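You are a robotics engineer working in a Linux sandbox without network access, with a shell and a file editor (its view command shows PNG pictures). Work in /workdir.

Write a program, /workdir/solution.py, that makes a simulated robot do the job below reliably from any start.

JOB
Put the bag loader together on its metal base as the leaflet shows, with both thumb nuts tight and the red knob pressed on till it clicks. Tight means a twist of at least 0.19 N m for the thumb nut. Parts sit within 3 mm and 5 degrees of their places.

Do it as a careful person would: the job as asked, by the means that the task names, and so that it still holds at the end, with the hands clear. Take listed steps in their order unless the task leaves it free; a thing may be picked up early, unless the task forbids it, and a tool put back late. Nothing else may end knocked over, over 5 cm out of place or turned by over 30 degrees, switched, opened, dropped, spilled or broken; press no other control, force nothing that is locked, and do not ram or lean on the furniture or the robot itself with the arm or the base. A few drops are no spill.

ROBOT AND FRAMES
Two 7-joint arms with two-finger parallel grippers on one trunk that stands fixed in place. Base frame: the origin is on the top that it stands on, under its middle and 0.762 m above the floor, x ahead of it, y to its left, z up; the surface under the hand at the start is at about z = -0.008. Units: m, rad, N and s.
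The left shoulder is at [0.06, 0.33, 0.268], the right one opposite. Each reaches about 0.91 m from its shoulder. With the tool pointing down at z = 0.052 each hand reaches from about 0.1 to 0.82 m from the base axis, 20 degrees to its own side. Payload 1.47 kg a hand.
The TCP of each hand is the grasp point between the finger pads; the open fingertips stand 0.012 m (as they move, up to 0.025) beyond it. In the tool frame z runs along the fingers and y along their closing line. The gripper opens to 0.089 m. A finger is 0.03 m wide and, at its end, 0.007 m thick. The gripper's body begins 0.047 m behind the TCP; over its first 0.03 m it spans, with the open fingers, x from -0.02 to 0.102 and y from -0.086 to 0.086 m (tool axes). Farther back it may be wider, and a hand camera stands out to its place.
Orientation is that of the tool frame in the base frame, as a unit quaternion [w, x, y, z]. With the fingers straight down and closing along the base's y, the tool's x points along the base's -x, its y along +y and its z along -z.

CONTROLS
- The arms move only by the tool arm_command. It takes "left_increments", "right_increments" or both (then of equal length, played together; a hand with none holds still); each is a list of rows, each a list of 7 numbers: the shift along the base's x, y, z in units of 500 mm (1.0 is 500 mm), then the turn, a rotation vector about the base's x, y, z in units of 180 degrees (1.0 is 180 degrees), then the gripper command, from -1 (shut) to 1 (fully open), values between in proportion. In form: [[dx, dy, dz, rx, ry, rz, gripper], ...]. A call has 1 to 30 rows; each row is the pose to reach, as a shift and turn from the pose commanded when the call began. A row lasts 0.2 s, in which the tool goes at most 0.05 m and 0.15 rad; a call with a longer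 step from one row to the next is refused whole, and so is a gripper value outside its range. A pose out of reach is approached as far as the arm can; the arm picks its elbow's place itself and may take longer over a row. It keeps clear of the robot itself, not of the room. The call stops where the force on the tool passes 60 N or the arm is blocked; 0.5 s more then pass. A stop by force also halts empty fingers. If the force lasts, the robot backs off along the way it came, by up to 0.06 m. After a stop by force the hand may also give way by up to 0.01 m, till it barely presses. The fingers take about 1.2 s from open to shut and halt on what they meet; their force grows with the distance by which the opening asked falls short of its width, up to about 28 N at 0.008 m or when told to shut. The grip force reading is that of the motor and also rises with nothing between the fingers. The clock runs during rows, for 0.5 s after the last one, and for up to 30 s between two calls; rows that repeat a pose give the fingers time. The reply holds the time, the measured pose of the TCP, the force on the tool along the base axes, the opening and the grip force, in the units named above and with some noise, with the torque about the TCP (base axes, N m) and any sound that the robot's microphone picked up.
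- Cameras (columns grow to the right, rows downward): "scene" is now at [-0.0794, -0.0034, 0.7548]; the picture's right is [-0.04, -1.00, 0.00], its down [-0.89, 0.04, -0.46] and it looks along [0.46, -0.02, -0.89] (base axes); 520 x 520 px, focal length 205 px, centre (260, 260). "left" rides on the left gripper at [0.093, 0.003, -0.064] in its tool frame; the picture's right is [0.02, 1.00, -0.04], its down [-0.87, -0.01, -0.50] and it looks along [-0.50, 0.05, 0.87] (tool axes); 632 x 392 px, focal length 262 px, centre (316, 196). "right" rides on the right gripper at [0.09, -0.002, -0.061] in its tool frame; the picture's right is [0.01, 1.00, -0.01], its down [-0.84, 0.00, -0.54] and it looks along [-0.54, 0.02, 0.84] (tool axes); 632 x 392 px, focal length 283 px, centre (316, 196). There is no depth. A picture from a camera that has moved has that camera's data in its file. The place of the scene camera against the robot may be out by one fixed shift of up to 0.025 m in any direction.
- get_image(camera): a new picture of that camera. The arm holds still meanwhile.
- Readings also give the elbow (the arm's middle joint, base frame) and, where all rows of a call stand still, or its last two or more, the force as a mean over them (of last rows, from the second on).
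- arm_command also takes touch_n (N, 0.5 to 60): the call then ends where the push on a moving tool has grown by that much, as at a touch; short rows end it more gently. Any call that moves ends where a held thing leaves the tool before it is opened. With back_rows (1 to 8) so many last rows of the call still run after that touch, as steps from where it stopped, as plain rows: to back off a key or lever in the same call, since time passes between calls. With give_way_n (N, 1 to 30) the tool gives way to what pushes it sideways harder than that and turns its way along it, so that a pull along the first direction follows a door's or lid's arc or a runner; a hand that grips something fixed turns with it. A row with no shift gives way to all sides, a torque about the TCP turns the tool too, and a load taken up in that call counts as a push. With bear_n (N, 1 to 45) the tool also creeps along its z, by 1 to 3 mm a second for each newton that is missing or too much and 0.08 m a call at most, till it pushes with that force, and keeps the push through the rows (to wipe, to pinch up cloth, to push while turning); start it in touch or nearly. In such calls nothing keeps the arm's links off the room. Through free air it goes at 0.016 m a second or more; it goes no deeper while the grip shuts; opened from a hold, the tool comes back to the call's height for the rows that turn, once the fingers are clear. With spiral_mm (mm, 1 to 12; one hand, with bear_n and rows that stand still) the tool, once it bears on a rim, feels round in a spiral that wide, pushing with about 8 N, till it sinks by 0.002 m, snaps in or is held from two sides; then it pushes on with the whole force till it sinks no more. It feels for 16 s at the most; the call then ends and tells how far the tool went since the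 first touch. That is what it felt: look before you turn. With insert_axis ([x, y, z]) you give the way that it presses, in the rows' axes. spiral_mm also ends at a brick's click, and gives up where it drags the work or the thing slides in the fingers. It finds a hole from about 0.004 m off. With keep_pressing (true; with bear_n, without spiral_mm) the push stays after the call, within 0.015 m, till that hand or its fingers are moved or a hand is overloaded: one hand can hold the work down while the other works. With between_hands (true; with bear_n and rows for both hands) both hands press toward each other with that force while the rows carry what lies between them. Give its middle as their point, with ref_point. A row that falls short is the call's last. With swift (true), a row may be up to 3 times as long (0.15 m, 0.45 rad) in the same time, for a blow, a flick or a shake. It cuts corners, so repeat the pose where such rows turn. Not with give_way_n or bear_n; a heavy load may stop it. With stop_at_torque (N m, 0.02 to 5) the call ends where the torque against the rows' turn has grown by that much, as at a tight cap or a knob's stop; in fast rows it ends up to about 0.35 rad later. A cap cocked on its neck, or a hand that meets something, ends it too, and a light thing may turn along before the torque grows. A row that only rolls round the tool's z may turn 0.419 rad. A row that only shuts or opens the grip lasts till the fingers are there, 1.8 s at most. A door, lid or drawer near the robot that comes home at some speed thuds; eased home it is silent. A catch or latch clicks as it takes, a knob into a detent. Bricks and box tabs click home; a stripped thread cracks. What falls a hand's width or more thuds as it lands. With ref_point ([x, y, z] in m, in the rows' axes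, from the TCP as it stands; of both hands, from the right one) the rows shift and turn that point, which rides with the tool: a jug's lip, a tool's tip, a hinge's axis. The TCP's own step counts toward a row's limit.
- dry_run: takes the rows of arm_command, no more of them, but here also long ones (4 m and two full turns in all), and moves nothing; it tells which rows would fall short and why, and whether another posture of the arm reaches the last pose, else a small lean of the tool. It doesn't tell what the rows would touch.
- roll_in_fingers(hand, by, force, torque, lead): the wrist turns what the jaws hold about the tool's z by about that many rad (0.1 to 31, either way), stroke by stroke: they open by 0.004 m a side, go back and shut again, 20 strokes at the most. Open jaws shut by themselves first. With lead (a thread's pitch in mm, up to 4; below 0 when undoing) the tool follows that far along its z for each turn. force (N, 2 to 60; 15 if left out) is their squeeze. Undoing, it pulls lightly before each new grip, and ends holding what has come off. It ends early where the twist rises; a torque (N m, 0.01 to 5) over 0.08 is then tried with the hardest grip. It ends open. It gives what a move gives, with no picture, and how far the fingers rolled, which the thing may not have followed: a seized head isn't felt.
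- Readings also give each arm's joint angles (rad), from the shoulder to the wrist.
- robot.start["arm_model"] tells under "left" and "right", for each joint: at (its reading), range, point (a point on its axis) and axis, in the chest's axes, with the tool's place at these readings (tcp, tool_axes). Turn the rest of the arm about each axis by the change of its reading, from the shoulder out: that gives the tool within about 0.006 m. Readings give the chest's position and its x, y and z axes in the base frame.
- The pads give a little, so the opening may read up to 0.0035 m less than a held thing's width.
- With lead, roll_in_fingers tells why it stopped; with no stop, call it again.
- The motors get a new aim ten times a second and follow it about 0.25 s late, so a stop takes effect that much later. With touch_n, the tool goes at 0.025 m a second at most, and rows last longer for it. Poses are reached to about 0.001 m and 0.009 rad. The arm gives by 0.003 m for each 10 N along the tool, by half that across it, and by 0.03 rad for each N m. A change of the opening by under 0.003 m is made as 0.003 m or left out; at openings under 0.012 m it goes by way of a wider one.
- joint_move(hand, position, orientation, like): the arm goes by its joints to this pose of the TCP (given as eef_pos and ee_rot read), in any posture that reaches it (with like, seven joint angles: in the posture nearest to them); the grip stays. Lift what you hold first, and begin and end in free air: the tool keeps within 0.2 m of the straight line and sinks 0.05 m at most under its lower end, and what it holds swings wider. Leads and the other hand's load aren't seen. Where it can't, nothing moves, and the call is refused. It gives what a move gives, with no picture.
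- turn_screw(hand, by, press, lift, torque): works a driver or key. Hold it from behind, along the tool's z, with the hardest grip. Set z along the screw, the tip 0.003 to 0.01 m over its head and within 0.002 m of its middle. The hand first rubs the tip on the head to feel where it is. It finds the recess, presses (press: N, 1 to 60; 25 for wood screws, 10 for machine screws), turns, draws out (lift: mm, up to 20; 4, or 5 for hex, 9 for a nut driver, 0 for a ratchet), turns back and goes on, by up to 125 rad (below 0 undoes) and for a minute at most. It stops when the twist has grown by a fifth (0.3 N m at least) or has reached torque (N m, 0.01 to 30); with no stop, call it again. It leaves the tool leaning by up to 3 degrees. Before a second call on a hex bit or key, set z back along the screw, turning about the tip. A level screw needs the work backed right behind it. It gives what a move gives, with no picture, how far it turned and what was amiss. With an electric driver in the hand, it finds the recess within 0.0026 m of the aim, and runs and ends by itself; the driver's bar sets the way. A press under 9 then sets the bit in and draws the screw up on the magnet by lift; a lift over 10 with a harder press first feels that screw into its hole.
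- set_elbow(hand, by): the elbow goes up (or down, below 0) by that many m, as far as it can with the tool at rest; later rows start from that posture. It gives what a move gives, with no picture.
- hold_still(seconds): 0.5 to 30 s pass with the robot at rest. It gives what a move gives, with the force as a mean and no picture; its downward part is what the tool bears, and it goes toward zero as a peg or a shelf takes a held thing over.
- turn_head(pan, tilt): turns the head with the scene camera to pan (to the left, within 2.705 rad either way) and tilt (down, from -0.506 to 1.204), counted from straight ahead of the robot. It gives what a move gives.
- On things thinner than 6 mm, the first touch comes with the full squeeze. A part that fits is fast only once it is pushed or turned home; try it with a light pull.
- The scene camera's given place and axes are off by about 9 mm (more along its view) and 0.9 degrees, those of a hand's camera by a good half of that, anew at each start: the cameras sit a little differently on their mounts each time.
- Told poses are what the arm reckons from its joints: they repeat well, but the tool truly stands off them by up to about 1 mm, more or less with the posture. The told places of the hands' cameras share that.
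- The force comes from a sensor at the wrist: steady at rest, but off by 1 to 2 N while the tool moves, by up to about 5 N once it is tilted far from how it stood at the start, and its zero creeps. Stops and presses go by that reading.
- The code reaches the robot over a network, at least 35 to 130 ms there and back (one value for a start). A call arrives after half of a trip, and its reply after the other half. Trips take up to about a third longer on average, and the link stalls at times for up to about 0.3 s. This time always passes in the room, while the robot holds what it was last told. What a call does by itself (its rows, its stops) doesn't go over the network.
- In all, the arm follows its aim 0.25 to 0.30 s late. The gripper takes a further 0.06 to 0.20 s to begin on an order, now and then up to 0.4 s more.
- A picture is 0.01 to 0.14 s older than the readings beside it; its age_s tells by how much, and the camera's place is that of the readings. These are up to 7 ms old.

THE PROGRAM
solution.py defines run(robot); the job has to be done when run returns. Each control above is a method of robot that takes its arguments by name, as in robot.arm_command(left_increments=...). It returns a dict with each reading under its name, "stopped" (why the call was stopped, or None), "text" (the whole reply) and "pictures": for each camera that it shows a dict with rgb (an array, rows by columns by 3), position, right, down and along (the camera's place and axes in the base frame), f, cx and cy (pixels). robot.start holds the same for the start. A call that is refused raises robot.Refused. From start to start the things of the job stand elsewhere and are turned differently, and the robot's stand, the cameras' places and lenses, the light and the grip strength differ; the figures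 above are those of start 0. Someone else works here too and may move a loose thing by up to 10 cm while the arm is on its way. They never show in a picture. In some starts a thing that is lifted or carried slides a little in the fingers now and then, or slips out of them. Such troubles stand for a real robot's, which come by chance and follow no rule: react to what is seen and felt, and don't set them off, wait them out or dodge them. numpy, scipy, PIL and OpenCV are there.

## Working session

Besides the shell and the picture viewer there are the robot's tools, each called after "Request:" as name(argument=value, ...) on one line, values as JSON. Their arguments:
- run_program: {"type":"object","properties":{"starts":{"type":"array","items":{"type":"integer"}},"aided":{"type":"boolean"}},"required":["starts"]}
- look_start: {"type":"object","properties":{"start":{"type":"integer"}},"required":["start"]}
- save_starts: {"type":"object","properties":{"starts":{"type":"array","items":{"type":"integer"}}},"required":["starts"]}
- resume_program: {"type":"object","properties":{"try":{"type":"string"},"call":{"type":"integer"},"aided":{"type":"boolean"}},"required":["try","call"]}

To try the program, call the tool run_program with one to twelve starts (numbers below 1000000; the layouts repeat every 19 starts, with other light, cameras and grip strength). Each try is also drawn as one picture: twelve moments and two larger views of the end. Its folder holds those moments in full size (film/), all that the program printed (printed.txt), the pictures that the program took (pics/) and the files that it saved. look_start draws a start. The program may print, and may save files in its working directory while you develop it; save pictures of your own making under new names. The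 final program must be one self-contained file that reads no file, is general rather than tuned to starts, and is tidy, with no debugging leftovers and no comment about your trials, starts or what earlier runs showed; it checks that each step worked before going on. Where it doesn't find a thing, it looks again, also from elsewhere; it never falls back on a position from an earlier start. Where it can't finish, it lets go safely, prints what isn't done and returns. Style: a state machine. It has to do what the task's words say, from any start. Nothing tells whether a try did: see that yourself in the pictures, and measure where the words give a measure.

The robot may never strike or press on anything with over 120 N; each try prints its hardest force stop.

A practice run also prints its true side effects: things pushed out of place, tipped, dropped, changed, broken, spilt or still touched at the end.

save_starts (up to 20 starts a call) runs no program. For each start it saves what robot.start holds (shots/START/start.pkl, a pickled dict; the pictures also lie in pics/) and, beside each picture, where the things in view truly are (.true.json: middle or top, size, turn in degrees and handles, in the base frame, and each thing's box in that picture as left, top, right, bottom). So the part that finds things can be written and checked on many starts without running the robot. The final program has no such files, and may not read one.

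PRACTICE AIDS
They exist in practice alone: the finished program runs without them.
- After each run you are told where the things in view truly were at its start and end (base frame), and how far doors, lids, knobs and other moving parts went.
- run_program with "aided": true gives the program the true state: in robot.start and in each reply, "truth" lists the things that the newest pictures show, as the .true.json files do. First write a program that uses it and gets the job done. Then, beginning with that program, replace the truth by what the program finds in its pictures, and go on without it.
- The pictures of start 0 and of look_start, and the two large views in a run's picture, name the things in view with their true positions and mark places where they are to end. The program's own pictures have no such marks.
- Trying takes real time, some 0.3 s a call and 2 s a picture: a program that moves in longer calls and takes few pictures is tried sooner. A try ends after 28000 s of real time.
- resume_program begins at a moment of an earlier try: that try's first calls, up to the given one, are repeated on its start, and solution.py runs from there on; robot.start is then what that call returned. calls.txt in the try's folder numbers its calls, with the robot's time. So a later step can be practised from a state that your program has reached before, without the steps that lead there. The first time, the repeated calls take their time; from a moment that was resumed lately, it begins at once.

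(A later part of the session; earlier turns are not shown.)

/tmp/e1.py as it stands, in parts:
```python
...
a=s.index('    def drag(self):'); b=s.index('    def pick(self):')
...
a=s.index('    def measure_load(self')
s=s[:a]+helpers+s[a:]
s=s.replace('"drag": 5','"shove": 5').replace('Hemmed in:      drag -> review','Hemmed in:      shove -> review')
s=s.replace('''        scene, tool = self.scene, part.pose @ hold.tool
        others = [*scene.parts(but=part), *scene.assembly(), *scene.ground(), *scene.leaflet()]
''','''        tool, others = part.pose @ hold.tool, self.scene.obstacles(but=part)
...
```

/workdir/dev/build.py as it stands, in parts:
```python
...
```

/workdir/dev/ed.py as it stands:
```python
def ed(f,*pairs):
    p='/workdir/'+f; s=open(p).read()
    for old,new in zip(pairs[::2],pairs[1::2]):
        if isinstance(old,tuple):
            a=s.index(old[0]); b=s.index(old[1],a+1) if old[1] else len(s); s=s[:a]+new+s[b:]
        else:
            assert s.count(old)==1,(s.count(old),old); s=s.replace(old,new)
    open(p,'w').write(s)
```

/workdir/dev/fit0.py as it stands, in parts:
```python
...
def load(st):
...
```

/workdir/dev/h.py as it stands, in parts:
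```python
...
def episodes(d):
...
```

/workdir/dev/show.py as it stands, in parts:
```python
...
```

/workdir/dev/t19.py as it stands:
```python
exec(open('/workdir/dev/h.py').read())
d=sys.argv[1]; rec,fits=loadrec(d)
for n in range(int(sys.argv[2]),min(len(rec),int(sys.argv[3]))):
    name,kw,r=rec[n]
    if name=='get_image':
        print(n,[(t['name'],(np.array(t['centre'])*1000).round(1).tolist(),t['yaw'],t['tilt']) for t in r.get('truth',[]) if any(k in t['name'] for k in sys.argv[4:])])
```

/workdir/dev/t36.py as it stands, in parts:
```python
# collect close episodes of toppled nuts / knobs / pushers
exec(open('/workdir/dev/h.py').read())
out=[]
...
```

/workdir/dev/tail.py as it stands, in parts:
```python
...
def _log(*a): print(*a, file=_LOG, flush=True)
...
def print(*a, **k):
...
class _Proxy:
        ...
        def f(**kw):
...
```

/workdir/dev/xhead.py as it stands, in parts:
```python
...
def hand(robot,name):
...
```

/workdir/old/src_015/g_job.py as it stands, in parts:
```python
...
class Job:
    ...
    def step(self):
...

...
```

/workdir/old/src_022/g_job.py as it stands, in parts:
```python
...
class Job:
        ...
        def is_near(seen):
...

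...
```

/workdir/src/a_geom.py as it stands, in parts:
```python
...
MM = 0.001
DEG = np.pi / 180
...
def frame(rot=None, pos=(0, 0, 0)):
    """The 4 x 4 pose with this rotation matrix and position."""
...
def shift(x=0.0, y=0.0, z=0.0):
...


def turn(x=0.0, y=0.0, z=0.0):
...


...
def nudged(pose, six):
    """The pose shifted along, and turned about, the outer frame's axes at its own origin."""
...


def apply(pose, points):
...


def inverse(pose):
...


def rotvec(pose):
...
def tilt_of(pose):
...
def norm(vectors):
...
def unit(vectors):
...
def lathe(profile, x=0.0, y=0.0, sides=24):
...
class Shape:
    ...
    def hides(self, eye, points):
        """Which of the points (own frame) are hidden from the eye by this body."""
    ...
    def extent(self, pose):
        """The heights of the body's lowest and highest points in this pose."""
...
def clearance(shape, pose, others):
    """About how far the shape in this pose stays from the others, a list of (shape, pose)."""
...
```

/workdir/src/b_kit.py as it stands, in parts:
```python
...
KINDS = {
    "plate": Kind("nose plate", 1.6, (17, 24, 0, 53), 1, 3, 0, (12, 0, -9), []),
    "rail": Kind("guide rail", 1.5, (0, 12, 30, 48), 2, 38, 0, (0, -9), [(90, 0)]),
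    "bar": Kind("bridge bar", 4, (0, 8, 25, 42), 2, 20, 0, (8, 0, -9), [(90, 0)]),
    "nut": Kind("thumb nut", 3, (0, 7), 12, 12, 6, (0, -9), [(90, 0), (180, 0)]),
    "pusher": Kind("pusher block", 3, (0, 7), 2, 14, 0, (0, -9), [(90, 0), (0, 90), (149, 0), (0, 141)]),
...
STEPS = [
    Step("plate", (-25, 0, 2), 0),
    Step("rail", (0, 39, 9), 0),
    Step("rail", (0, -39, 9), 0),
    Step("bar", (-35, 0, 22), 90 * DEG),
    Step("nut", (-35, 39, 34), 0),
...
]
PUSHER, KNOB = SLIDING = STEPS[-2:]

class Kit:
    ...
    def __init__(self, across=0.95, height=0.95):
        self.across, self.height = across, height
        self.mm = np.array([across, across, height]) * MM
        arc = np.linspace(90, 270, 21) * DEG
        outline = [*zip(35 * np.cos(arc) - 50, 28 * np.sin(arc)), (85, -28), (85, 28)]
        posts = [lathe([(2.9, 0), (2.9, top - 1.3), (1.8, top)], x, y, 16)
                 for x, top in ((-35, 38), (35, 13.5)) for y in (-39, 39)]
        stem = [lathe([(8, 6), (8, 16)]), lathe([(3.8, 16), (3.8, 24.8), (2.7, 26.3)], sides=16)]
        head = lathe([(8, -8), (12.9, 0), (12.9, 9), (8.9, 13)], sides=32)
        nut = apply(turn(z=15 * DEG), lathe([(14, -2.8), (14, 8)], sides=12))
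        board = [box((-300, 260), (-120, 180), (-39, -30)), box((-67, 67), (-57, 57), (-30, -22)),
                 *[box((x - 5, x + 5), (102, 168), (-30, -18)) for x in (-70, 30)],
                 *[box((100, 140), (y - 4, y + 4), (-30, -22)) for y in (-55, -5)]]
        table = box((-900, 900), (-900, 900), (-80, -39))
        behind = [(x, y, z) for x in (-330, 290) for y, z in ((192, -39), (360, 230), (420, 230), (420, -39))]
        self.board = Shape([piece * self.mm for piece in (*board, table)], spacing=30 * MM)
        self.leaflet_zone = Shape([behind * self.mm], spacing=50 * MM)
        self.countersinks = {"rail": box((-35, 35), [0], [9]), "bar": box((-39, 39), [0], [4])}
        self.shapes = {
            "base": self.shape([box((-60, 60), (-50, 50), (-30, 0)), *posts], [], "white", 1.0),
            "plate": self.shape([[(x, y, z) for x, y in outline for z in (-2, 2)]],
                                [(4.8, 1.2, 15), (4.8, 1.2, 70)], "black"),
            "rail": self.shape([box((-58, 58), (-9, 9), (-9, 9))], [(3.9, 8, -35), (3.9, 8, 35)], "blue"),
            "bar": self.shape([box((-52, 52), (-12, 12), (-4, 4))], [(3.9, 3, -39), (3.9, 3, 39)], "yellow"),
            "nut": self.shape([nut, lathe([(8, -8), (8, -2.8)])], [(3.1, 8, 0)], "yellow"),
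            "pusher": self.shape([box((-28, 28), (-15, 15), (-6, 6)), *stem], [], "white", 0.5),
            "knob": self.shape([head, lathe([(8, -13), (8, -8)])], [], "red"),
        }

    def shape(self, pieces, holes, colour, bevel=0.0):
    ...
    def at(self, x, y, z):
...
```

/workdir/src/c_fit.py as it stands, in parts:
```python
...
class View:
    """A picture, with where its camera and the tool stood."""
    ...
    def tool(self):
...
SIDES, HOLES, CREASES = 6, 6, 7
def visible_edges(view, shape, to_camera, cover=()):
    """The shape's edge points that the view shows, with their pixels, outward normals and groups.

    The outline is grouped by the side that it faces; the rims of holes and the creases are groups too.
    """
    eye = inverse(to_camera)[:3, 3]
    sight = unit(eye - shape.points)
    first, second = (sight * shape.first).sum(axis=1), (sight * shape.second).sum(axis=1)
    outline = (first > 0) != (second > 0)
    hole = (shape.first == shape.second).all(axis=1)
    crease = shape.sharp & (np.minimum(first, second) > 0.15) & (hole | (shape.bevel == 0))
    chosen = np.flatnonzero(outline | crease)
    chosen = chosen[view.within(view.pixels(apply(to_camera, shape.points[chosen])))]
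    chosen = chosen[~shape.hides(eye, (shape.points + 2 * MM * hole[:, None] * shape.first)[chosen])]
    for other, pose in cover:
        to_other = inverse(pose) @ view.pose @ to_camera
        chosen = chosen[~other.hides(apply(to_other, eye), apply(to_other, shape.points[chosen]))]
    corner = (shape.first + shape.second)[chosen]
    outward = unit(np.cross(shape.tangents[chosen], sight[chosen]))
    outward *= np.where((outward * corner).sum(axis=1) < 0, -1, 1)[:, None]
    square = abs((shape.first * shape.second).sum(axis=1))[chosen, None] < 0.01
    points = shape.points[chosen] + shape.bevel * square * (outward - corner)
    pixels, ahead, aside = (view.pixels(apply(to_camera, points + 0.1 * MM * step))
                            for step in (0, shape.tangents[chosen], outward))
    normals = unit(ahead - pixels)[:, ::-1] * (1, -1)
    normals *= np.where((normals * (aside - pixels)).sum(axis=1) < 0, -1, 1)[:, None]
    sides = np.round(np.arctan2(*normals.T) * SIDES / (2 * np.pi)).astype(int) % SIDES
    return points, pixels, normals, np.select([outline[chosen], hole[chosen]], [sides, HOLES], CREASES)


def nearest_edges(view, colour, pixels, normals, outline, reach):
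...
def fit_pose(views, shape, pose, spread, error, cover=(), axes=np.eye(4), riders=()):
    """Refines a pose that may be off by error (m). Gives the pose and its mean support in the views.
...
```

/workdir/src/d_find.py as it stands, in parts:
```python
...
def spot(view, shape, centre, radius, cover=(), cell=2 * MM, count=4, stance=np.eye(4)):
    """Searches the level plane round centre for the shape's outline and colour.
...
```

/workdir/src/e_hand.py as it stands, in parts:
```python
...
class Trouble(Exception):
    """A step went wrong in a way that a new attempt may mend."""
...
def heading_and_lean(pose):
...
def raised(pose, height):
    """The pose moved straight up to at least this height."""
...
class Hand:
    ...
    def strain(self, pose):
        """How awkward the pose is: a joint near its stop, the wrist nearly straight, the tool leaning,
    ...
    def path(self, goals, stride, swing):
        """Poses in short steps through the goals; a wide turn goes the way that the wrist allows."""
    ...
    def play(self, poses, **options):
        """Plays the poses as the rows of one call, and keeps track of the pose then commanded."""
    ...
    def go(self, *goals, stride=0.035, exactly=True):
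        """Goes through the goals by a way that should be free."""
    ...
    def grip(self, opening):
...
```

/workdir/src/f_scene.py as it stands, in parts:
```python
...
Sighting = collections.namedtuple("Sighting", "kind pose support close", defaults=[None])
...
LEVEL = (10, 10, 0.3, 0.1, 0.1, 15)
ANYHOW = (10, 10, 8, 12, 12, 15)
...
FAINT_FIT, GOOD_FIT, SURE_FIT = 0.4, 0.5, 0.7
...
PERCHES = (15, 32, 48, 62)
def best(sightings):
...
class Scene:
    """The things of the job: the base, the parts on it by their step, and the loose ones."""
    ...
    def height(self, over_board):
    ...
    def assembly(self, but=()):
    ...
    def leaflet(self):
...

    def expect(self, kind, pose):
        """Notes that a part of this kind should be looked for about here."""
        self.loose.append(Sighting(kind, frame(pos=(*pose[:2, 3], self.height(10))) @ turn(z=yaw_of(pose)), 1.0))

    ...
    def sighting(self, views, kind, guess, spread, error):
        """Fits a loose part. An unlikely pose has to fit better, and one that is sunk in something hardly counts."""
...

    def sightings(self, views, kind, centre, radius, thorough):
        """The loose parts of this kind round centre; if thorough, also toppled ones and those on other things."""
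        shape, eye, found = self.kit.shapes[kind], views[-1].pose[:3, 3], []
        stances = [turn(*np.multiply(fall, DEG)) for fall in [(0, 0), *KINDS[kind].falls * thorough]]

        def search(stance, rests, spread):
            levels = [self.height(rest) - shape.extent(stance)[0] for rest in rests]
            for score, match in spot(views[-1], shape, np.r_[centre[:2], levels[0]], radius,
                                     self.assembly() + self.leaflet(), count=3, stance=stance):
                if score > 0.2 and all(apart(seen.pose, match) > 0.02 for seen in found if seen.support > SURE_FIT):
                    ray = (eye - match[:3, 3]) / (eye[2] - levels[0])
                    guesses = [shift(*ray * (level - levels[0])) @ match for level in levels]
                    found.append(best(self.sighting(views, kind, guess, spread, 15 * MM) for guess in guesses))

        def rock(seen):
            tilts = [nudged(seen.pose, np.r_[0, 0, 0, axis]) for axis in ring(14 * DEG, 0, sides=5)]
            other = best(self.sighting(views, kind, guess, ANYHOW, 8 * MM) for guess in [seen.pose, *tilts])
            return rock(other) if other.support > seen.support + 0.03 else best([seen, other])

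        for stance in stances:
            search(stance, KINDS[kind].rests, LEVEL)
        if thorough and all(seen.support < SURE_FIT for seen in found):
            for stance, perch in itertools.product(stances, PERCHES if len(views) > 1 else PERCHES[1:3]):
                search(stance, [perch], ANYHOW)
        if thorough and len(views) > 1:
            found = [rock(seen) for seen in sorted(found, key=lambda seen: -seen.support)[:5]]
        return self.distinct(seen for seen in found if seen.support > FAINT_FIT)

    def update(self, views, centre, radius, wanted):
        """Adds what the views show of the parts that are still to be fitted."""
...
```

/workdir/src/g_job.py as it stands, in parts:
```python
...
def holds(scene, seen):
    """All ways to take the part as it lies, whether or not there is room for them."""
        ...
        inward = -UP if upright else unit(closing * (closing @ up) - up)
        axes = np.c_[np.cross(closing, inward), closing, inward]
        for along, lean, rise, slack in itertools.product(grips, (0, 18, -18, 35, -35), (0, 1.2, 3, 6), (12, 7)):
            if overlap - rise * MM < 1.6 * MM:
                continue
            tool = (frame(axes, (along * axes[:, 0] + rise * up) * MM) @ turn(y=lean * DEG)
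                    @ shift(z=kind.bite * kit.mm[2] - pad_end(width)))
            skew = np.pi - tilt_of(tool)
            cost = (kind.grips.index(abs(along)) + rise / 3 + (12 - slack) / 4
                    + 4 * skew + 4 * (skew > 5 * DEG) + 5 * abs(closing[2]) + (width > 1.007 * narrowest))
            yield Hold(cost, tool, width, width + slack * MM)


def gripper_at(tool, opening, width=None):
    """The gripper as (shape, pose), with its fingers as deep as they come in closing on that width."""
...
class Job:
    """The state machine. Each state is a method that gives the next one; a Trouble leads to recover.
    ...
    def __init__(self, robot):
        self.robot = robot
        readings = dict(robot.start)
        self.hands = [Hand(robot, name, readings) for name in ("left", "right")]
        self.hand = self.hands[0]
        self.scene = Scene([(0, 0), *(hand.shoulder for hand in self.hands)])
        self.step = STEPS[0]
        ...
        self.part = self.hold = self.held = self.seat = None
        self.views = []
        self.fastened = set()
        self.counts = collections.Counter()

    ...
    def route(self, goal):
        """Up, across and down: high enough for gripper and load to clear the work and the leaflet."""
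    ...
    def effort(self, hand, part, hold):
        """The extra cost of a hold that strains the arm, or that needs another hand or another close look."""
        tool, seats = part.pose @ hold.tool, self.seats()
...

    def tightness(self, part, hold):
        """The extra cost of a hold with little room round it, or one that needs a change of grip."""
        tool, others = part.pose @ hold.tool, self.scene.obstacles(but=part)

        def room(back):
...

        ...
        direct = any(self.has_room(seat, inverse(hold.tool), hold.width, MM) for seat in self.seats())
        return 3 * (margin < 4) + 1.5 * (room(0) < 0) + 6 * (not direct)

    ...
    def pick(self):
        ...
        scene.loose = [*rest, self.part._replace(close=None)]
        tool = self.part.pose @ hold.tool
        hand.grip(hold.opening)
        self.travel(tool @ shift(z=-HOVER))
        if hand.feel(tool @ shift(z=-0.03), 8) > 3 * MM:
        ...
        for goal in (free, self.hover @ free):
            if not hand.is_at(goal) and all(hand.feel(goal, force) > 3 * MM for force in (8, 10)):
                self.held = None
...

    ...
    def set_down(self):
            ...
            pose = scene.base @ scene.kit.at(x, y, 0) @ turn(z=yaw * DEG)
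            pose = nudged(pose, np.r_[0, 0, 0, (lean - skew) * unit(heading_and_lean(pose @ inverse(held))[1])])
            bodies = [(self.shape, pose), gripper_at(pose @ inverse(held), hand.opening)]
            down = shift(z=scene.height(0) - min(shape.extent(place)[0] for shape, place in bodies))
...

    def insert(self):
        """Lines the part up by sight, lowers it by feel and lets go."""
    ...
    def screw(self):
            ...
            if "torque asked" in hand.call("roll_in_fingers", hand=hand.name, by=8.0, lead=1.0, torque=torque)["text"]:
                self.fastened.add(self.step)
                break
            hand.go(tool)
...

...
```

```bash
cd /workdir && cat > /tmp/e3.py <<'EOF'
import sys; sys.path.insert(0,'/workdir/dev')
from ed import ed
ed('src/b_kit.py','lathe([(14, -2.8), (14, 8)]','lathe([(14, -3), (14, 8)]','lathe([(8, -8), (8, -2.8)])], [(3.1, 8, 0)]','lathe([(7, -8), (7, -3)])], [(3, 8, 0)]')
EOF
python3 /tmp/e3.py
cat > dev/t38.py <<'EOF'
exec(open('/workdir/dev/h.py').read())
C=[c for c in pickle.load(open('/tmp/cases.pkl','rb')) if c[2]=='nut']
C=[c for c in C if c[3]>170]+[c for c in C if c[3]<3][::4]
R={0:[],1:[]}
for d,k,_,tilt,c in C:
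    e,get,T,sc=list(episodes(d))[k]; V=get(); sh=sc.kit.shapes['nut']
    P,q=max((fit_pose(V,sh,frame(pos=c)@turn(z=y*DEG)@turn(x=np.pi*(tilt>90)),(3,3,2,.5,.5,15),4*MM,sc.assembly()) for y in (0,15)),key=lambda f:f[1])
    P2,q2=fit_pose(V,sh,P@sc.kit.at(0,0,5)@turn(x=np.pi),ANYHOW,4*MM,sc.assembly())
    R[int(tilt>90)].append((q,q-q2))
for k in R: a=np.array(R[k]); print('flipped' if k else 'upright','\n',np.sort(a[:,0]),'\n',np.sort(a[:,1]))
EOF
python3 dev/t38.py
cat > /tmp/e4.py <<'EOF'
import sys; sys.path.insert(0,'/workdir/dev')
from ed import ed
ed('src/c_fit.py','''    sides = np.round(np.arctan2(*normals.T) * SIDES / (2 * np.pi)).astype(int) % SIDES
''','''    sides = np.round(np.arctan2(*normals.T) * SIDES / (2 * np.pi)).astype(int) % SIDES
    if shape.colour in View.HUES and len(shape.pieces) > 1:
        outline[chosen] &= ~shape.hides(eye, points + MM * outward - 30 * MM * sight[chosen])
''','''    The outline is grouped by the side that it faces; the rims of holes and the creases are groups too.
''','''    The outline is grouped by the side that it faces; the rims of holes and the creases are groups too.
    Where a coloured shape stands out against itself, that counts as a crease.
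''')
EOF
python3 /tmp/e4.py; python3 dev/t38.py
```

```text
upright 
 [0.63 0.64 0.7  0.71 0.72 0.73 0.74 0.74 0.75 0.75 0.76 0.76 0.77 0.77 0.78 0.78 0.79 0.79 0.8  0.8  0.8  0.82 0.82 0.85 0.86 0.86 0.87] 
 [0.24 0.25 0.27 0.29 0.3  0.3  0.31 0.31 0.31 0.32 0.33 0.33 0.33 0.33 0.34 0.35 0.35 0.37 0.37 0.37 0.38 0.39 0.39 0.39 0.4  0.41 0.41]
flipped 
 [0.56 0.58 0.6  0.61 0.62 0.65 0.65 0.65 0.65 0.66 0.67 0.69 0.69 0.74 0.76] 
 [-0.05 -0.04 -0.01  0.    0.02  0.02  0.02  0.02  0.03  0.03  0.04  0.05  0.07  0.08  0.08]
upright 
 [0.63 0.64 0.7  0.71 0.72 0.73 0.74 0.74 0.75 0.75 0.76 0.76 0.77 0.77 0.78 0.78 0.79 0.79 0.8  0.8  0.8  0.82 0.82 0.85 0.86 0.86 0.87] 
 [0.13 0.13 0.15 0.16 0.16 0.16 0.17 0.17 0.17 0.18 0.18 0.18 0.19 0.2  0.2  0.2  0.21 0.21 0.21 0.22 0.22 0.22 0.22 0.23 0.23 0.24 0.24]
flipped 
 [0.63 0.66 0.67 0.68 0.69 0.73 0.74 0.75 0.76 0.76 0.79 0.82 0.83 0.86 0.87] 
 [0.04 0.09 0.1  0.1  0.11 0.12 0.12 0.13 0.13 0.13 0.13 0.15 0.17 0.17 0.17]
```

```bash
cd /workdir && for s in 38 43 42; do echo "--- $s"; grep -A24 "== hand_over" runs/030_start$s/log.txt | grep -v -E "dry|joint_move" | cut -c1-150 | head -14; done; grep -E "^(== (inspect|survey) 5|   see nut)" runs/030_start42/log.txt | tail -19 | cut -c1-190;  python3 dev/t19.py 030_start42 328 420 "thumb nut" | cut -c1-200 | awk 'NR%3==1' | head
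```

```text
--- 38
== hand_over 5 cpu 82
== set_down 5 cpu 83
382 t704  r n4 d[ 0.  0. 75.]  p [ 286.9 -352.5  110.9] F [0.6, 1.2, -1.8] w25.2 g28 q7 -0.3 
385 t710  r n4 d[  0.    0.  -54.3]  p [ 353.9 -256.4   56.1] F [3.0, -1.5, -2.0] w25.2 g28 q7 -2.8 
386 t712  r n13 d[  0.   0. -34.] {'touch_n': 4} p [ 354.6 -256.7   26.5] F [2.8, -2.0, -0.4] w25.2 g28 q7 -2.9 stopped in row 12 (right hand): the fo
387 t714  r n2 d[0. 0. 0.]  p [ 354.6 -256.7   26.4] F [3.0, -1.4, -1.7] w33.3 g0 q7 -2.9 
388 t715  r n3 d[ -0.6 -17.   10.6]  p [ 354.  -273.6   36.9] F [3.0, -1.5, -1.9] w33.3 g0 q7 -2.9 
389 t717  r n8 d[ 0.   0.  90.9]  p [ 354.1 -274.   128.4] F [3.2, -1.5, -1.8] w33.3 g0 q7 -2.6 
== choose 5 cpu 84
== inspect 5 cpu 84
391 t720  r n2 d[0. 0. 0.]  p [ 354.2 -274.   128.3] F [3.2, -1.5, -1.9] w88.9 g0 q7 -2.6 
396 t727  r n2 d[0. 0. 0.]  p [ 355.4 -237.6  128.1] F [1.4, 0.7, -0.8] w88.9 g0 q7 1.0 
397 img right
399 t730  r n2 d[0. 0. 0.]  p [ 355.4 -237.4  127.9] F [1.5, 0.7, -0.6] w88.9 g0 q7 -0.1 
--- 43
== hand_over 5 cpu 106
== set_down 5 cpu 107
380 t710  r n5 d[ 0.   0.  77.1]  p [ 261.6 -380.   113.9] F [2.3, 0.7, -0.4] w25.2 g28 q7 0.1 
385 t717  r n4 d[  0.   -0.  -57.9]  p [236.   89.3  55.9] F [-3.5, -1.3, -2.0] w24.8 g28 q7 2.6 
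386 t720  r n13 d[  0.   0. -34.] {'touch_n': 4} p [235.8  89.7  26. ] F [-3.4, -1.1, -1.4] w24.8 g28 q7 2.7 stopped in row 13 (right hand): the force
387 t721  r n2 d[0. 0. 0.]  p [235.8  89.6  26. ] F [-3.4, -1.5, -1.4] w32.8 g0 q7 2.7 
388 t722  r n3 d[-16.9   1.2  10.6]  p [219.1  91.   36.7] F [-3.2, -1.3, -1.7] w32.8 g0 q7 2.7 
389 t724  r n7 d[ 0.   0.  84.8]  p [218.7  91.  121.6] F [-3.4, -1.5, -1.6] w32.8 g0 q7 2.5 
== choose 5 cpu 108
== inspect 5 cpu 108
391 t726  r n2 d[0. 0. 0.]  p [218.9  90.8 121.2] F [-3.3, -1.5, -1.6] w88.9 g0 q7 2.5 
395 t733  r n2 d[0. 0. 0.]  p [259.8  88.  121.5] F [-0.1, -0.3, 0.2] w88.9 g0 q7 -1.0 
396 img right
398 t736  r n2 d[0. 0. 0.]  p [260.3  87.8 121. ] F [-0.3, -0.2, -0.1] w88.9 g0 q7 0.1 
--- 42
== hand_over 5 cpu 147
== set_down 5 cpu 148
432 t807  r n6 d[  0.    0.  118.5]  p [ 397.5 -185.8  165.2] F [0.2, 0.0, -0.2] w27.2 g28 q7 -2.1 
436 t813  r n4 d[  0.    0.  -59.4]  p [266.5  54.8 105.3] F [0.0, -0.2, 0.0] w27.2 g28 q7 -0.6 
437 t816  r n13 d[  0.   0. -34.] {'touch_n': 4} p [267.2  54.5  71.1] F [-0.1, 0.0, 0.0] w27.2 g28 q7 -0.5 
438 t818  r n2 d[0. 0. 0.]  p [267.2  54.5  71.1] F [-0.2, 0.1, 0.4] w35.6 g0 q7 -0.5 
439 t819  r n3 d[-16.9   1.8  10.6]  p [249.7  56.6  82.2] F [0.0, 0.0, 0.3] w35.6 g0 q7 -0.5 
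440 t821  r n8 d[  0.    0.  102.8]  p [249.9  56.1 184.7] F [-0.3, -0.3, 0.5] w35.6 g0 q7 -0.8 
== choose 5 cpu 149
== inspect 5 cpu 149
442 t823  r n2 d[0. 0. 0.]  p [249.8  56.1 184.5] F [-0.2, -0.3, 0.5] w88.8 g0 q7 -0.8 
446 t827  r n2 d[0. 0. 0.]  p [285.7  52.6 184.7] F [-0.1, 0.0, 0.5] w88.8 g0 q7 -0.8 
447 img right
449 t830  r n2 d[0. 0. 0.]  p [285.7  52.7 184.5] F [0.0, -0.1, 0.7] w88.8 g0 q7 0.2 
== inspect 5 cpu 59
   see nut q0.48 [ 393.3 -179.5    9.2] yaw 1.7 tilt 180.0
== inspect 5 cpu 79
   see nut q0.50 [ 393.7 -179.4    9.3] yaw 5.1 tilt 180.0
== survey 5 cpu 83
   see nut q0.62 [ 392.9 -178.6    9. ] yaw 3.0 tilt 0.0
== inspect 5 cpu 88
   see nut q0.48 [ 393.5 -179.9    9.1] yaw 4.1 tilt 180.0
== survey 5 cpu 92
   see nut q0.46 [471.1 -50.8  46.5] yaw 173.6 tilt 89.8
== inspect 5 cpu 100
   see nut q0.69 [ 394.8 -179.4    9.3] yaw 5.6 tilt 180.0
== inspect 5 cpu 119
== survey 5 cpu 124
   see nut q0.59 [ 391.1 -179.2    9. ] yaw 3.3 tilt 0.0
== inspect 5 cpu 129
   see nut q0.51 [ 393.9 -180.     9.2] yaw 3.7 tilt 180.0; q0.45 [ 493.7 -235.3   63.3] yaw 160.1 tilt 96.4
== inspect 5 cpu 149
   see nut q0.71 [262.   67.    9.1] yaw 9.9 tilt 0.0
336 [('thumb nut', [395.0, -180.0, 10.0], 79.0, 180), ('thumb nut', [373.0, -73.0, 63.0], -4.0, 0)]
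348 [('thumb nut', [395.0, -180.0, 10.0], 79.0, 180), ('thumb nut', [373.0, -73.0, 63.0], -4.0, 0)]
362 [('thumb nut', [395.0, -180.0, 10.0], 79.0, 180), ('thumb nut', [373.0, -73.0, 63.0], -4.0, 0)]
382 [('thumb nut', [395.0, -180.0, 10.0], 79.0, 180), ('thumb nut', [373.0, -73.0, 63.0], -4.0, 0)]
404 [('thumb nut', [395.0, -180.0, 10.0], 79.0, 180), ('thumb nut', [373.0, -73.0, 63.0], -4.0, 0)]
418 [('thumb nut', [395.0, -180.0, 10.0], 79.0, 180), ('thumb nut', [373.0, -73.0, 63.0], -4.0, 0)]
```

```bash
cd /workdir && grep -n -B7 -A3 "thumb nut is stuck" runs/030_start43/log.txt | cut -c1-230; cat > dev/t39.py <<'EOF'
exec(open('/workdir/dev/h.py').read())
sc=Scene([(0,0)])
for kind in ('rail','bar','pusher','knob','nut'):
  for fall in KINDS[kind].falls:
    seen=Sighting(kind,turn(*np.multiply(fall,DEG)),1); out=[]
    for h in sorted(holds(sc,seen),key=lambda h:h.cost)[:6]:
        given=h.tool; way=[gripper_at(given,h.width+.024,h.width),gripper_at(given,h.width)]
        t=next((o for o in sorted(holds(sc,Sighting(kind,np.eye(4),1)),key=lambda h:h.cost) if clearance(*gripper_at(o.tool,o.width),way)>8*MM),None)
        out.append('c%.1f x%.1f %s'%(h.cost,given[2,0],'%.1f'%t.cost if t else '-'))
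    print(kind,fall,' | '.join(out))
EOF
python3 dev/t39.py
```

```text
819-576 img right
820-   fit nut q0.58 [222.5 -54.   55.6] yaw -2.9 tilt 178.4 d [-0.3   0.13  0.03  0.   -0.    0.01]
821-   fit nut q0.56 [222.8 -54.1  55.7] yaw -2.9 tilt 178.4 d [ 0.02  0.05  0.1   0.   -0.    0.01]
822-577 t1157  r n11 d[-17.2   0.6 -24.5] {'touch_n': 8} p [234.6 -54.6  72.8] F [1.3, 1.4, 0.0] w37.4 g0 q7 0.5 
823-578 t1159  r n2 d[0. 0. 0.]  p [234.8 -54.4  72.9] F [1.4, 2.6, 0.0] w24.8 g28 q7 0.5 
824-579 t1160  r n6 d[ 0.   0.  14.6] {'touch_n': 8} p [234.7 -54.6  73.1] F [1.2, 1.3, 0.2] w24.8 g28 q7 0.5 stopped in row 3 (right hand): the force on the tool changed by as much as was asked; the commanded pose now lies on the
825-580 t1161  r n6 d[ 0.   0.  14.4] {'touch_n': 10} p [234.6 -54.6  73.3] F [1.3, 1.3, -0.1] w24.8 g28 q7 0.5 stopped in row 3 (right hand): the force on the tool changed by as much as was asked; the commanded pose now lies on t
826:>> Trouble: the thumb nut is stuck
827-== recover 5 cpu 190
828-581 t1162  r n2 d[0. 0. 0.]  p [234.6 -54.6  73.3] F [1.3, 1.5, -0.3] w32.4 g0 q7 0.5 
829-582 t1164  r n3 d[11.5 -0.3 16.4]  p [246.2 -54.6  89.9] F [1.5, 1.5, -0.3] w32.4 g0 q7 0.5 
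--
866-607 img right
867-   fit nut q0.44 [223.6 -54.7  55.2] yaw -4.3 tilt 178.5 d [ 0.25 -0.34  0.37 -0.    0.    0.01]
868-   fit nut q0.50 [223.2 -54.3  55.2] yaw -4.3 tilt 178.5 d [-0.11  0.08  0.33  0.    0.    0.  ]
869-608 t1246  r n11 d[ 14.3  -9.4 -24.2] {'touch_n': 8} p [213.5 -47.9  72.5] F [-3.1, -0.1, -1.5] w37.1 g0 q7 -0.6 
870-609 t1247  r n2 d[0. 0. 0.]  p [212.3 -46.1  74.5] F [-6.3, 0.1, 3.5] w24.8 g28 q7 -0.6 
871-610 t1248  r n6 d[ 0.   0.  14.6] {'touch_n': 8} p [211.9 -46.6  74.6] F [-4.7, 1.7, -3.2] w24.8 g28 q7 -0.6 stopped in row 3 (right hand): the force on the tool changed by as much as was asked; the commanded pose now lies on 
872-611 t1250  r n6 d[ 0.   0.  12.5] {'touch_n': 10} p [214.2 -50.   83.8] F [-1.0, -1.6, -10.5] w24.8 g28 q7 -0.6 
873:>> Trouble: the thumb nut is stuck
874-== recover 5 cpu 246
875-612 t1252  r n2 d[0. 0. 0.]  p [213.7 -49.2  82.7] F [-2.9, -0.3, -1.4] w33.1 g0 q7 -0.6 
876-613 t1254  r n3 d[-9.6  6.2 16.4]  p [203.2 -42.  103.8] F [-3.0, -0.4, -1.6] w33.1 g0 q7 -0.7 
rail (90, 0) c15.3 x0.0 3.0 | c15.3 x0.0 3.0 | c15.3 x0.0 3.0 | c15.3 x0.0 3.0 | c15.3 x0.0 3.0 | c15.3 x0.0 3.0
bar (90, 0) c15.3 x0.0 3.0 | c15.3 x0.0 3.0 | c15.3 x0.0 3.0 | c15.3 x0.0 3.0 | c15.3 x0.0 3.0 | c15.3 x0.0 3.0
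pusher (90, 0) c8.8 x-0.8 - | c8.8 x0.8 - | c9.2 x-0.8 - | c9.2 x0.8 - | c9.8 x-0.8 - | c9.8 x-0.8 -
pusher (0, 90) c7.8 x-0.8 - | c7.8 x0.8 - | c8.2 x-0.8 - | c8.2 x0.8 - | c8.8 x-0.8 - | c8.8 x-0.8 -
pusher (149, 0) c13.0 x-0.9 0.0 | c13.0 x0.9 0.0 | c13.4 x-0.9 0.0 | c13.4 x0.9 0.0 | c14.0 x-0.9 0.0 | c14.0 x-0.9 0.0
pusher (0, 141) c11.4 x-1.0 - | c11.4 x1.0 - | c11.8 x-1.0 - | c11.8 x1.0 - | c12.4 x-1.0 - | c12.4 x-1.0 -
knob (73, 0) c6.7 x0.6 - | c6.7 x-0.6 - | c7.1 x0.6 - | c7.1 x-0.6 - | c7.7 x0.6 - | c7.7 x0.6 -
knob (90, 0) c7.8 x0.8 - | c7.8 x-0.8 - | c8.2 x0.8 - | c8.2 x-0.8 - | c8.8 x0.8 - | c8.8 x0.8 -
knob (180, 0) c14.1 x-0.6 - | c14.1 x-0.6 - | c14.1 x-0.6 - | c14.1 x0.6 - | c14.1 x-0.6 - | c14.1 x0.6 -
nut (90, 0) c7.8 x0.8 - | c7.8 x-0.8 - | c8.2 x0.8 - | c8.2 x-0.8 - | c8.8 x0.8 - | c8.8 x0.8 -
nut (180, 0) c14.1 x-0.6 - | c14.1 x-0.6 - | c14.1 x-0.6 - | c14.1 x0.6 - | c14.1 x-0.6 - | c14.1 x0.6 -
```

```bash
cd /workdir && cat > /tmp/e5.py <<'EOF'
import sys; sys.path.insert(0,'/workdir/dev')
from ed import ed
ed('src/f_scene.py','''    def sightings(self, views''','''    def either_way_up(self, views, nut):
        """Decides which way up a nut lies. Only its hub tells, and that shows faintly from above."""
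        other = self.sighting(views, "nut", nut.pose @ self.kit.at(0, 0, 5) @ turn(x=np.pi), ANYHOW, 4 * MM)
        return max([nut, other], key=lambda seen: seen.support + 0.08 * (tilt_of(seen.pose) > 2))

    def sightings(self, views''',
'''key=lambda seen: -seen.support)[:5]]
''','''key=lambda seen: -seen.support)[:5]]
            found = [self.either_way_up(views, seen) if kind == "nut" else seen for seen in found]
''')
ed('src/b_kit.py','PUSHER, KNOB = SLIDING','CLAMPED = STEPS[1:4]\nPUSHER, KNOB = SLIDING')
ed('src/g_job.py','''            cost = (kind.grips.index(abs(along)) + rise / 3 + (12 - slack) / 4
''','''            camera_below = not upright and tool[2, 0] < -0.1
            cost = (kind.grips.index(abs(along)) + rise / 3 + (12 - slack) / 4 + 6 * camera_below
''','for force in (8, 10)):','for force in (6, 7)):',
'''                self.fastened.add(self.step)
                break''','''                self.fastened.update([self.step, *CLAMPED])
                break''',
'''            pose = nudged(pose, np.r_[0, 0, 0, (lean - skew) * unit(heading_and_lean(pose @ inverse(held))[1])])
''','''            axis = unit(heading_and_lean(pose @ inverse(held) @ turn(y=-3 * DEG))[1])
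            pose = nudged(pose, np.r_[0, 0, 0, (lean - skew) * axis])
''')
EOF
python3 /tmp/e5.py; python3 dev/lint.py
cat > dev/t40.py <<'EOF'
exec(open('/workdir/dev/h.py').read())
C=[c for c in pickle.load(open('/tmp/cases.pkl','rb')) if c[2] in sys.argv[2:]]
C=([c for c in C if c[3]>=3]+[c for c in C if c[3]<3][::3])[int(sys.argv[1])::2]
Q=collections.defaultdict(list)
for d,k,kind,tilt,c in C:
    e,get,T,sc=list(episodes(d))[k]; V=get()
    S=[s for s in sc.sightings(V,kind,e['centre'],e['radius'],True) if norm(s.pose[:3,3]-c)<0.03]
    s=best(S) if S else None
    Q[kind,round(tilt/45)*45].append(round(s.support,2) if s else 0)
    if not s or abs(tilt_of(s.pose)/DEG-tilt)>10 or norm(s.pose[:3,3]-c)>0.0042 or s.support<0.5:
        print(d,e['ns'],kind,tilt,'q%.2f tilt %.0f'%(s.support,tilt_of(s.pose)/DEG) if s else None,(s.pose[:3,3]-c)*1000 if s else '')
for k in sorted(Q): print(k,len(Q[k]),np.percentile(Q[k],[0,25,50,100]))
EOF
export OMP_NUM_THREADS=1 OPENBLAS_NUM_THREADS=1; (python3 dev/t40.py 0 nut knob > /tmp/o0 & python3 dev/t40.py 1 nut knob > /tmp/o1; wait); cat /tmp/o0 /tmp/o1
```

```text
021_start17 [456, 460] nut 90 q0.46 tilt 90 [-1.2  -0.42 -1.97]
030_start42 [404, 407] nut 180 None 
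('knob', 0) 7 [0.64 0.67 0.71 0.74]
('knob', 45) 2 [0.53 0.56 0.59 0.66]
('knob', 90) 2 [0.59 0.61 0.62 0.66]
('nut', 0) 24 [0.6  0.74 0.78 0.86]
('nut', 45) 6 [0.68 0.7  0.71 0.8 ]
('nut', 90) 12 [0.46 0.65 0.69 0.77]
('nut', 180) 10 [0.   0.6  0.72 0.82]
021_start10 [831, 835] nut 90 q0.45 tilt 52 [-5.78  1.24 -0.31]
021_start3 [848, 852] knob 68 q0.63 tilt 91 [0.48 0.63 1.01]
027_start6 [654, 657] nut 90 q0.47 tilt 90 [-0.73  0.48 -1.63]
('knob', 0) 5 [0.66 0.66 0.7  0.77]
('knob', 45) 1 [0.67 0.67 0.67 0.67]
('knob', 90) 2 [0.61 0.61 0.62 0.63]
('knob', 180) 1 [0.71 0.71 0.71 0.71]
('nut', 0) 30 [0.6  0.69 0.75 0.85]
('nut', 45) 2 [0.71 0.73 0.76 0.8 ]
('nut', 90) 17 [0.45 0.59 0.65 0.79]
('nut', 180) 5 [0.59 0.59 0.65 0.7 ]
```

```bash
cd /workdir && python3 dev/show.py 030_start42 404 407 sc=1 full=1 cols=2; cat > /tmp/q.py <<'EOF'
exec(open('/workdir/dev/h.py').read())
for e,get,T,sc in episodes('030_start42'):
    if e['ns'][-1] in (407,421,385):
        V=get()
        for v in V: print(e['ns'],[(round(float(s),2),(m[:2,3]*1000).round()) for s,m in spot(v,sc.kit.shapes['nut'],np.r_[e['centre'][:2],sc.height(8)],.14,sc.assembly()+sc.leaflet(),count=3)])
EOF
python3 /tmp/q.py
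```

```text
[404, 407] [(0.83, array([ 395., -181.])), (0.42, array([ 441., -145.])), (0.33, array([ 487., -149.]))]
[404, 407] [(0.34, array([ 439., -143.])), (0.26, array([ 485., -151.])), (0.26, array([447., -41.]))]
[418, 421] [(0.89, array([ 393., -181.])), (0.36, array([ 439., -145.])), (0.3, array([ 383., -259.]))]
[418, 421] [(0.8, array([ 397., -181.])), (0.33, array([495., -47.])), (0.32, array([ 439., -145.]))]
```

View /workdir/view/a.jpg

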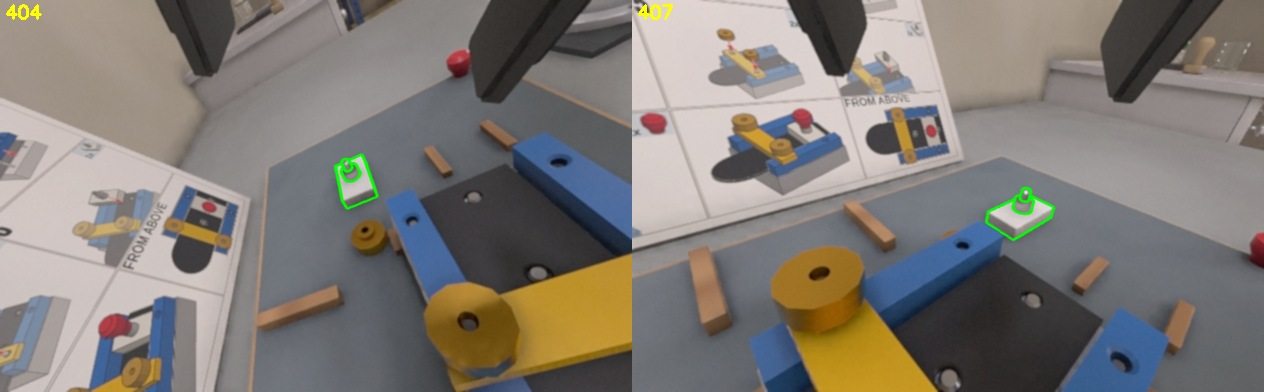

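```bash
cd /workdir && cat > /tmp/e6.py <<'EOF'
import sys; sys.path.insert(0,'/workdir/dev')
from ed import ed
ed('src/f_scene.py','''        shape, eye, found = self.kit.shapes[kind], views[-1].pose[:3, 3], []
''','''        shape, found = self.kit.shapes[kind], []
''','''        def search(stance, rests, spread):
            levels = [self.height(rest) - shape.extent(stance)[0] for rest in rests]
            for score, match in spot(views[-1], shape,''','''        def search(view, stance, rests, spread):
            eye, levels = view.pose[:3, 3], [self.height(rest) - shape.extent(stance)[0] for rest in rests]
            for score, match in spot(view, shape,''',
('''        for stance in stances:
            search(''','''        if thorough and len(views) > 1:'''),
'''        def is_wanting():
            return thorough and all(seen.support < SURE_FIT for seen in found)

        for view in views[::-1]:
            for stance in stances:
                search(view, stance, KINDS[kind].rests, LEVEL)
            if not is_wanting():
                break
        else:
            for stance, perch in itertools.product(stances, PERCHES if len(views) > 1 else PERCHES[1:3]):
                search(views[-1], stance, [perch], ANYHOW)
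''')
ed('src/f_scene.py','''        def is_wanting():
            return thorough and all(seen.support < SURE_FIT for seen in found)

''','','''            if not is_wanting():
''','''            if not thorough or any(seen.support > SURE_FIT for seen in found):
''','''    def expect(self, kind, pose):''','''    def hides(self, eye, point):
        """Whether the assembly stands between the eye and the point."""
        return any(shape.hides(apply(inverse(pose), eye), apply(inverse(pose), [point]))[0]
                   for shape, pose in self.assembly())

    def expect(self, kind, pose):''')
ed('src/g_job.py','''        self.views = []
''','''        self.views, self.tried = [], []
''',('''        """The extra cost of a hold that strains''','''    def tightness'''),
'''        """The extra cost of a hold that strains the arm, needs another hand or look, or has failed before."""
        tool, seats = part.pose @ hold.tool, self.seats()
        placing = min(hand.strain(self.scene.base @ seat @ hold.tool) for seat in seats) if len(seats) <= 2 else 0
        change = 0.5 * norm(rotvec(inverse(hand.aim) @ tool)) if hand is part.close else 2 * bool(part.close)
        failures = sum(is_near(tool, old, 5 * MM, 15 * DEG) for old in self.tried)
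        return hand.strain(tool) + 0.5 * placing + 0.3 * (hand is not self.hand) + change + failures ** 2

''','''        """The extra cost of a hold with little room round it, or one that needs a change of grip."""''',
'''        """The extra cost of a hold that has little room or no view of the part, or that needs a change of grip."""''',
'''        return 3 * (margin < 4) + 1.5 * (room(0) < 0) + 6 * (not direct)''',
'''        blind = self.scene.hides(apply(tool, (0.09, 0, -0.09)), part.pose[:3, 3])
        return 3 * (margin < 4) + 1.5 * (room(0) < 0) + 6 * (not direct) + 8 * blind''',
'''        tool = self.part.pose @ hold.tool
        hand.grip(hold.opening)''','''        tool = self.part.pose @ hold.tool
        self.tried.append(tool)
        hand.grip(hold.opening)''')
EOF
python3 /tmp/e6.py; python3 dev/lint.py; sed -n '/def sightings/,/def update/p' src/f_scene.py
cat > dev/drop.py <<'EOF'

def _hook(job):
    """Lets parts fall once at a random place on their way."""
    rng = np.random.default_rng(int(1e4 * abs(sum(job.robot.start['left_eef_pos']))) + SEED)
    carry = Job.carry; seen = set()
    def f(s):
        k = STEPS.index(s.step)
        if k not in seen and k in DROPS:
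            seen.add(k)
            if rng.random() < CHANCE:
                h = s.hand; goal = min((s.scene.base @ seat @ inverse(s.held) for seat in s.seats()), key=h.strain)
                a, b, _ = s.route(goal); P = h.path([a, b], 0.01, 0.2); at = P[int(rng.uniform(0.1, 1) * len(P))]
                h.go(raised(h.aim, at[2, 3]), at, stride=0.025); h.grip(h.opening + 0.025); h.play([shift(z=0.01) @ at] * 2); h.grip(0)
                _log('>> INJECT', s.step.kind, (apply(inverse(s.scene.base), (at @ s.held)[:3, 3]) * 1000).round())
                raise Trouble('inj')
        return carry(s)
    f.__name__ = 'carry'; Job.carry = f
SEED = 0; CHANCE = 1; DROPS = (4, 5, 6, 7)
EOF
python3 dev/build.py dev/drop.py; grep -h -B3 "Trouble.*held thing" runs/0{24,25,26,27,29,30}*/log.txt | grep -E "^[0-9].*held thing" | cut -c1-100
```

```text
    def sightings(self, views, kind, centre, radius, thorough):
        """The loose parts of this kind round centre; if thorough, also toppled ones and those on other things."""
        shape, found = self.kit.shapes[kind], []
        stances = [turn(*np.multiply(fall, DEG)) for fall in [(0, 0), *KINDS[kind].falls * thorough]]

        def search(view, stance, rests, spread):
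            eye, levels = view.pose[:3, 3], [self.height(rest) - shape.extent(stance)[0] for rest in rests]
            for score, match in spot(view, shape, np.r_[centre[:2], levels[0]], radius,
                                     self.assembly() + self.leaflet(), count=3, stance=stance):
                if score > 0.2 and all(apart(seen.pose, match) > 0.02 for seen in found if seen.support > SURE_FIT):
                    ray = (eye - match[:3, 3]) / (eye[2] - levels[0])
                    guesses = [shift(*ray * (level - levels[0])) @ match for level in levels]
                    found.append(best(self.sighting(views, kind, guess, spread, 15 * MM) for guess in guesses))

        def rock(seen):
            tilts = [nudged(seen.pose, np.r_[0, 0, 0, axis]) for axis in ring(14 * DEG, 0, sides=5)]
            other = best(self.sighting(views, kind, guess, ANYHOW, 8 * MM) for guess in [seen.pose, *tilts])
            return rock(other) if other.support > seen.support + 0.03 else best([seen, other])

        for view in views[::-1]:
            for stance in stances:
                search(view, stance, KINDS[kind].rests, LEVEL)
            if not thorough or any(seen.support > SURE_FIT for seen in found):
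                break
        else:
            for stance, perch in itertools.product(stances, PERCHES if len(views) > 1 else PERCHES[1:3]):
                search(views[-1], stance, [perch], ANYHOW)
        if thorough and len(views) > 1:
            found = [rock(seen) for seen in sorted(found, key=lambda seen: -seen.support)[:5]]
            found = [self.either_way_up(views, seen) if kind == "nut" else seen for seen in found]
        return self.distinct(seen for seen in found if seen.support > FAINT_FIT)

    def update(self, views, centre, radius, wanted):
349 t622 joint_move r   p [173.8 -24.4 124.3] F [-0.6, -0.8, 0.0] w0.0 g22 q7 -1.1 heard: thud | sto
271 t348  r n6 d[ 0.   0.  14.7] {'touch_n': 8} p [ 379.7 -199.5   43.7] F [0.0, -0.6, 0.1] w0.0 g10
187 t254  l n15 d[ 0.   0.  40.4] {'touch_n': 8} p [377.9 196.8  51.3] F [-0.3, -0.1, -0.4] w0.0 g23
711 t1322 joint_move l   p [268.8  45.5 139.6] F [-0.8, -0.1, -0.4] w21.3 g2 q7 -0.1 stopped (left h
877 t1545  r n13 d[  0.   0. -34.] {'touch_n': 4} p [253.6 121.   29.4] F [-0.7, -1.0, 6.9] w25.2 g3
878 t1546  r n2 d[0. 0. 0.]  p [253.  120.5  28.7] F [-0.6, 0.9, 0.8] w0.0 g22 q7 1.2 stopped in row
879 t1547  r n3 d[-0.  0. 20.]  p [252.7 120.2  47.5] F [-0.6, 0.2, -0.5] w0.0 g23 q7 1.2 stopped in
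591 t1024 joint_move l   p [473.1 214.  116.4] F [0.6, 1.2, -0.6] w0.0 g22 q7 -2.1 stopped (left han
104 t144  r n4 d[ 0.   0.  60.7]  p [400.4 -63.4 103.1] F [0.4, 0.5, 0.0] w32.9 g1 q7 -0.5 stopped i
256 t372  r n15 d[ 0.   0.  40.4] {'touch_n': 8} p [298.5  12.7  88.2] F [0.3, 0.8, -0.3] w0.0 g17 q
348 t510  l n6 d[   0.     0.  -106.8]  p [345.6 113.5  55.1] F [-0.4, -0.6, -0.1] w0.0 g13 q7 -0.4 
252 t379  r n17 d[ 0.   0.  46.2] {'touch_n': 8} p [343.4  55.5 107.5] F [0.2, 0.3, -0.1] w0.0 g19 q
428 t672 joint_move l   p [370.3  86.2 115. ] F [-0.3, -0.2, -0.2] w0.0 g23 q7 0.9 stopped (left han
350 t628  r n5 d[ 0.   0.  75.6]  p [ 318.7 -316.2  113.6] F [2.1, -0.3, -0.9] w0.0 g21 q7 0.8 stopp
216 t287  r n9 d[ 0.   0.  23.3] {'touch_n': 8} p [ 348.2 -166.6   56.1] F [-0.2, -0.1, -0.1] w0.0 g
328 t616 joint_move r   p [ 412.2 -218.6  112.1] F [-0.1, 0.1, 0.1] w0.0 g22 q7 -0.6 stopped (right 
349 t636  r n4 d[ 0.   0.  74.1]  p [ 219.  -340.9  115.2] F [1.6, 0.1, 0.3] w0.0 g11 q7 -0.3 stoppe
413 t765 joint_move r   p [263.3  68.1 104. ] F [-4.0, -0.9, 0.1] w0.0 g22 q7 2.0 stopped (right han
108 t144  l n4 d[ 0.   0.  63.4]  p [412.6  43.7 103.5] F [0.2, -0.1, -0.3] w17.5 g2 q7 2.0 stopped 
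```

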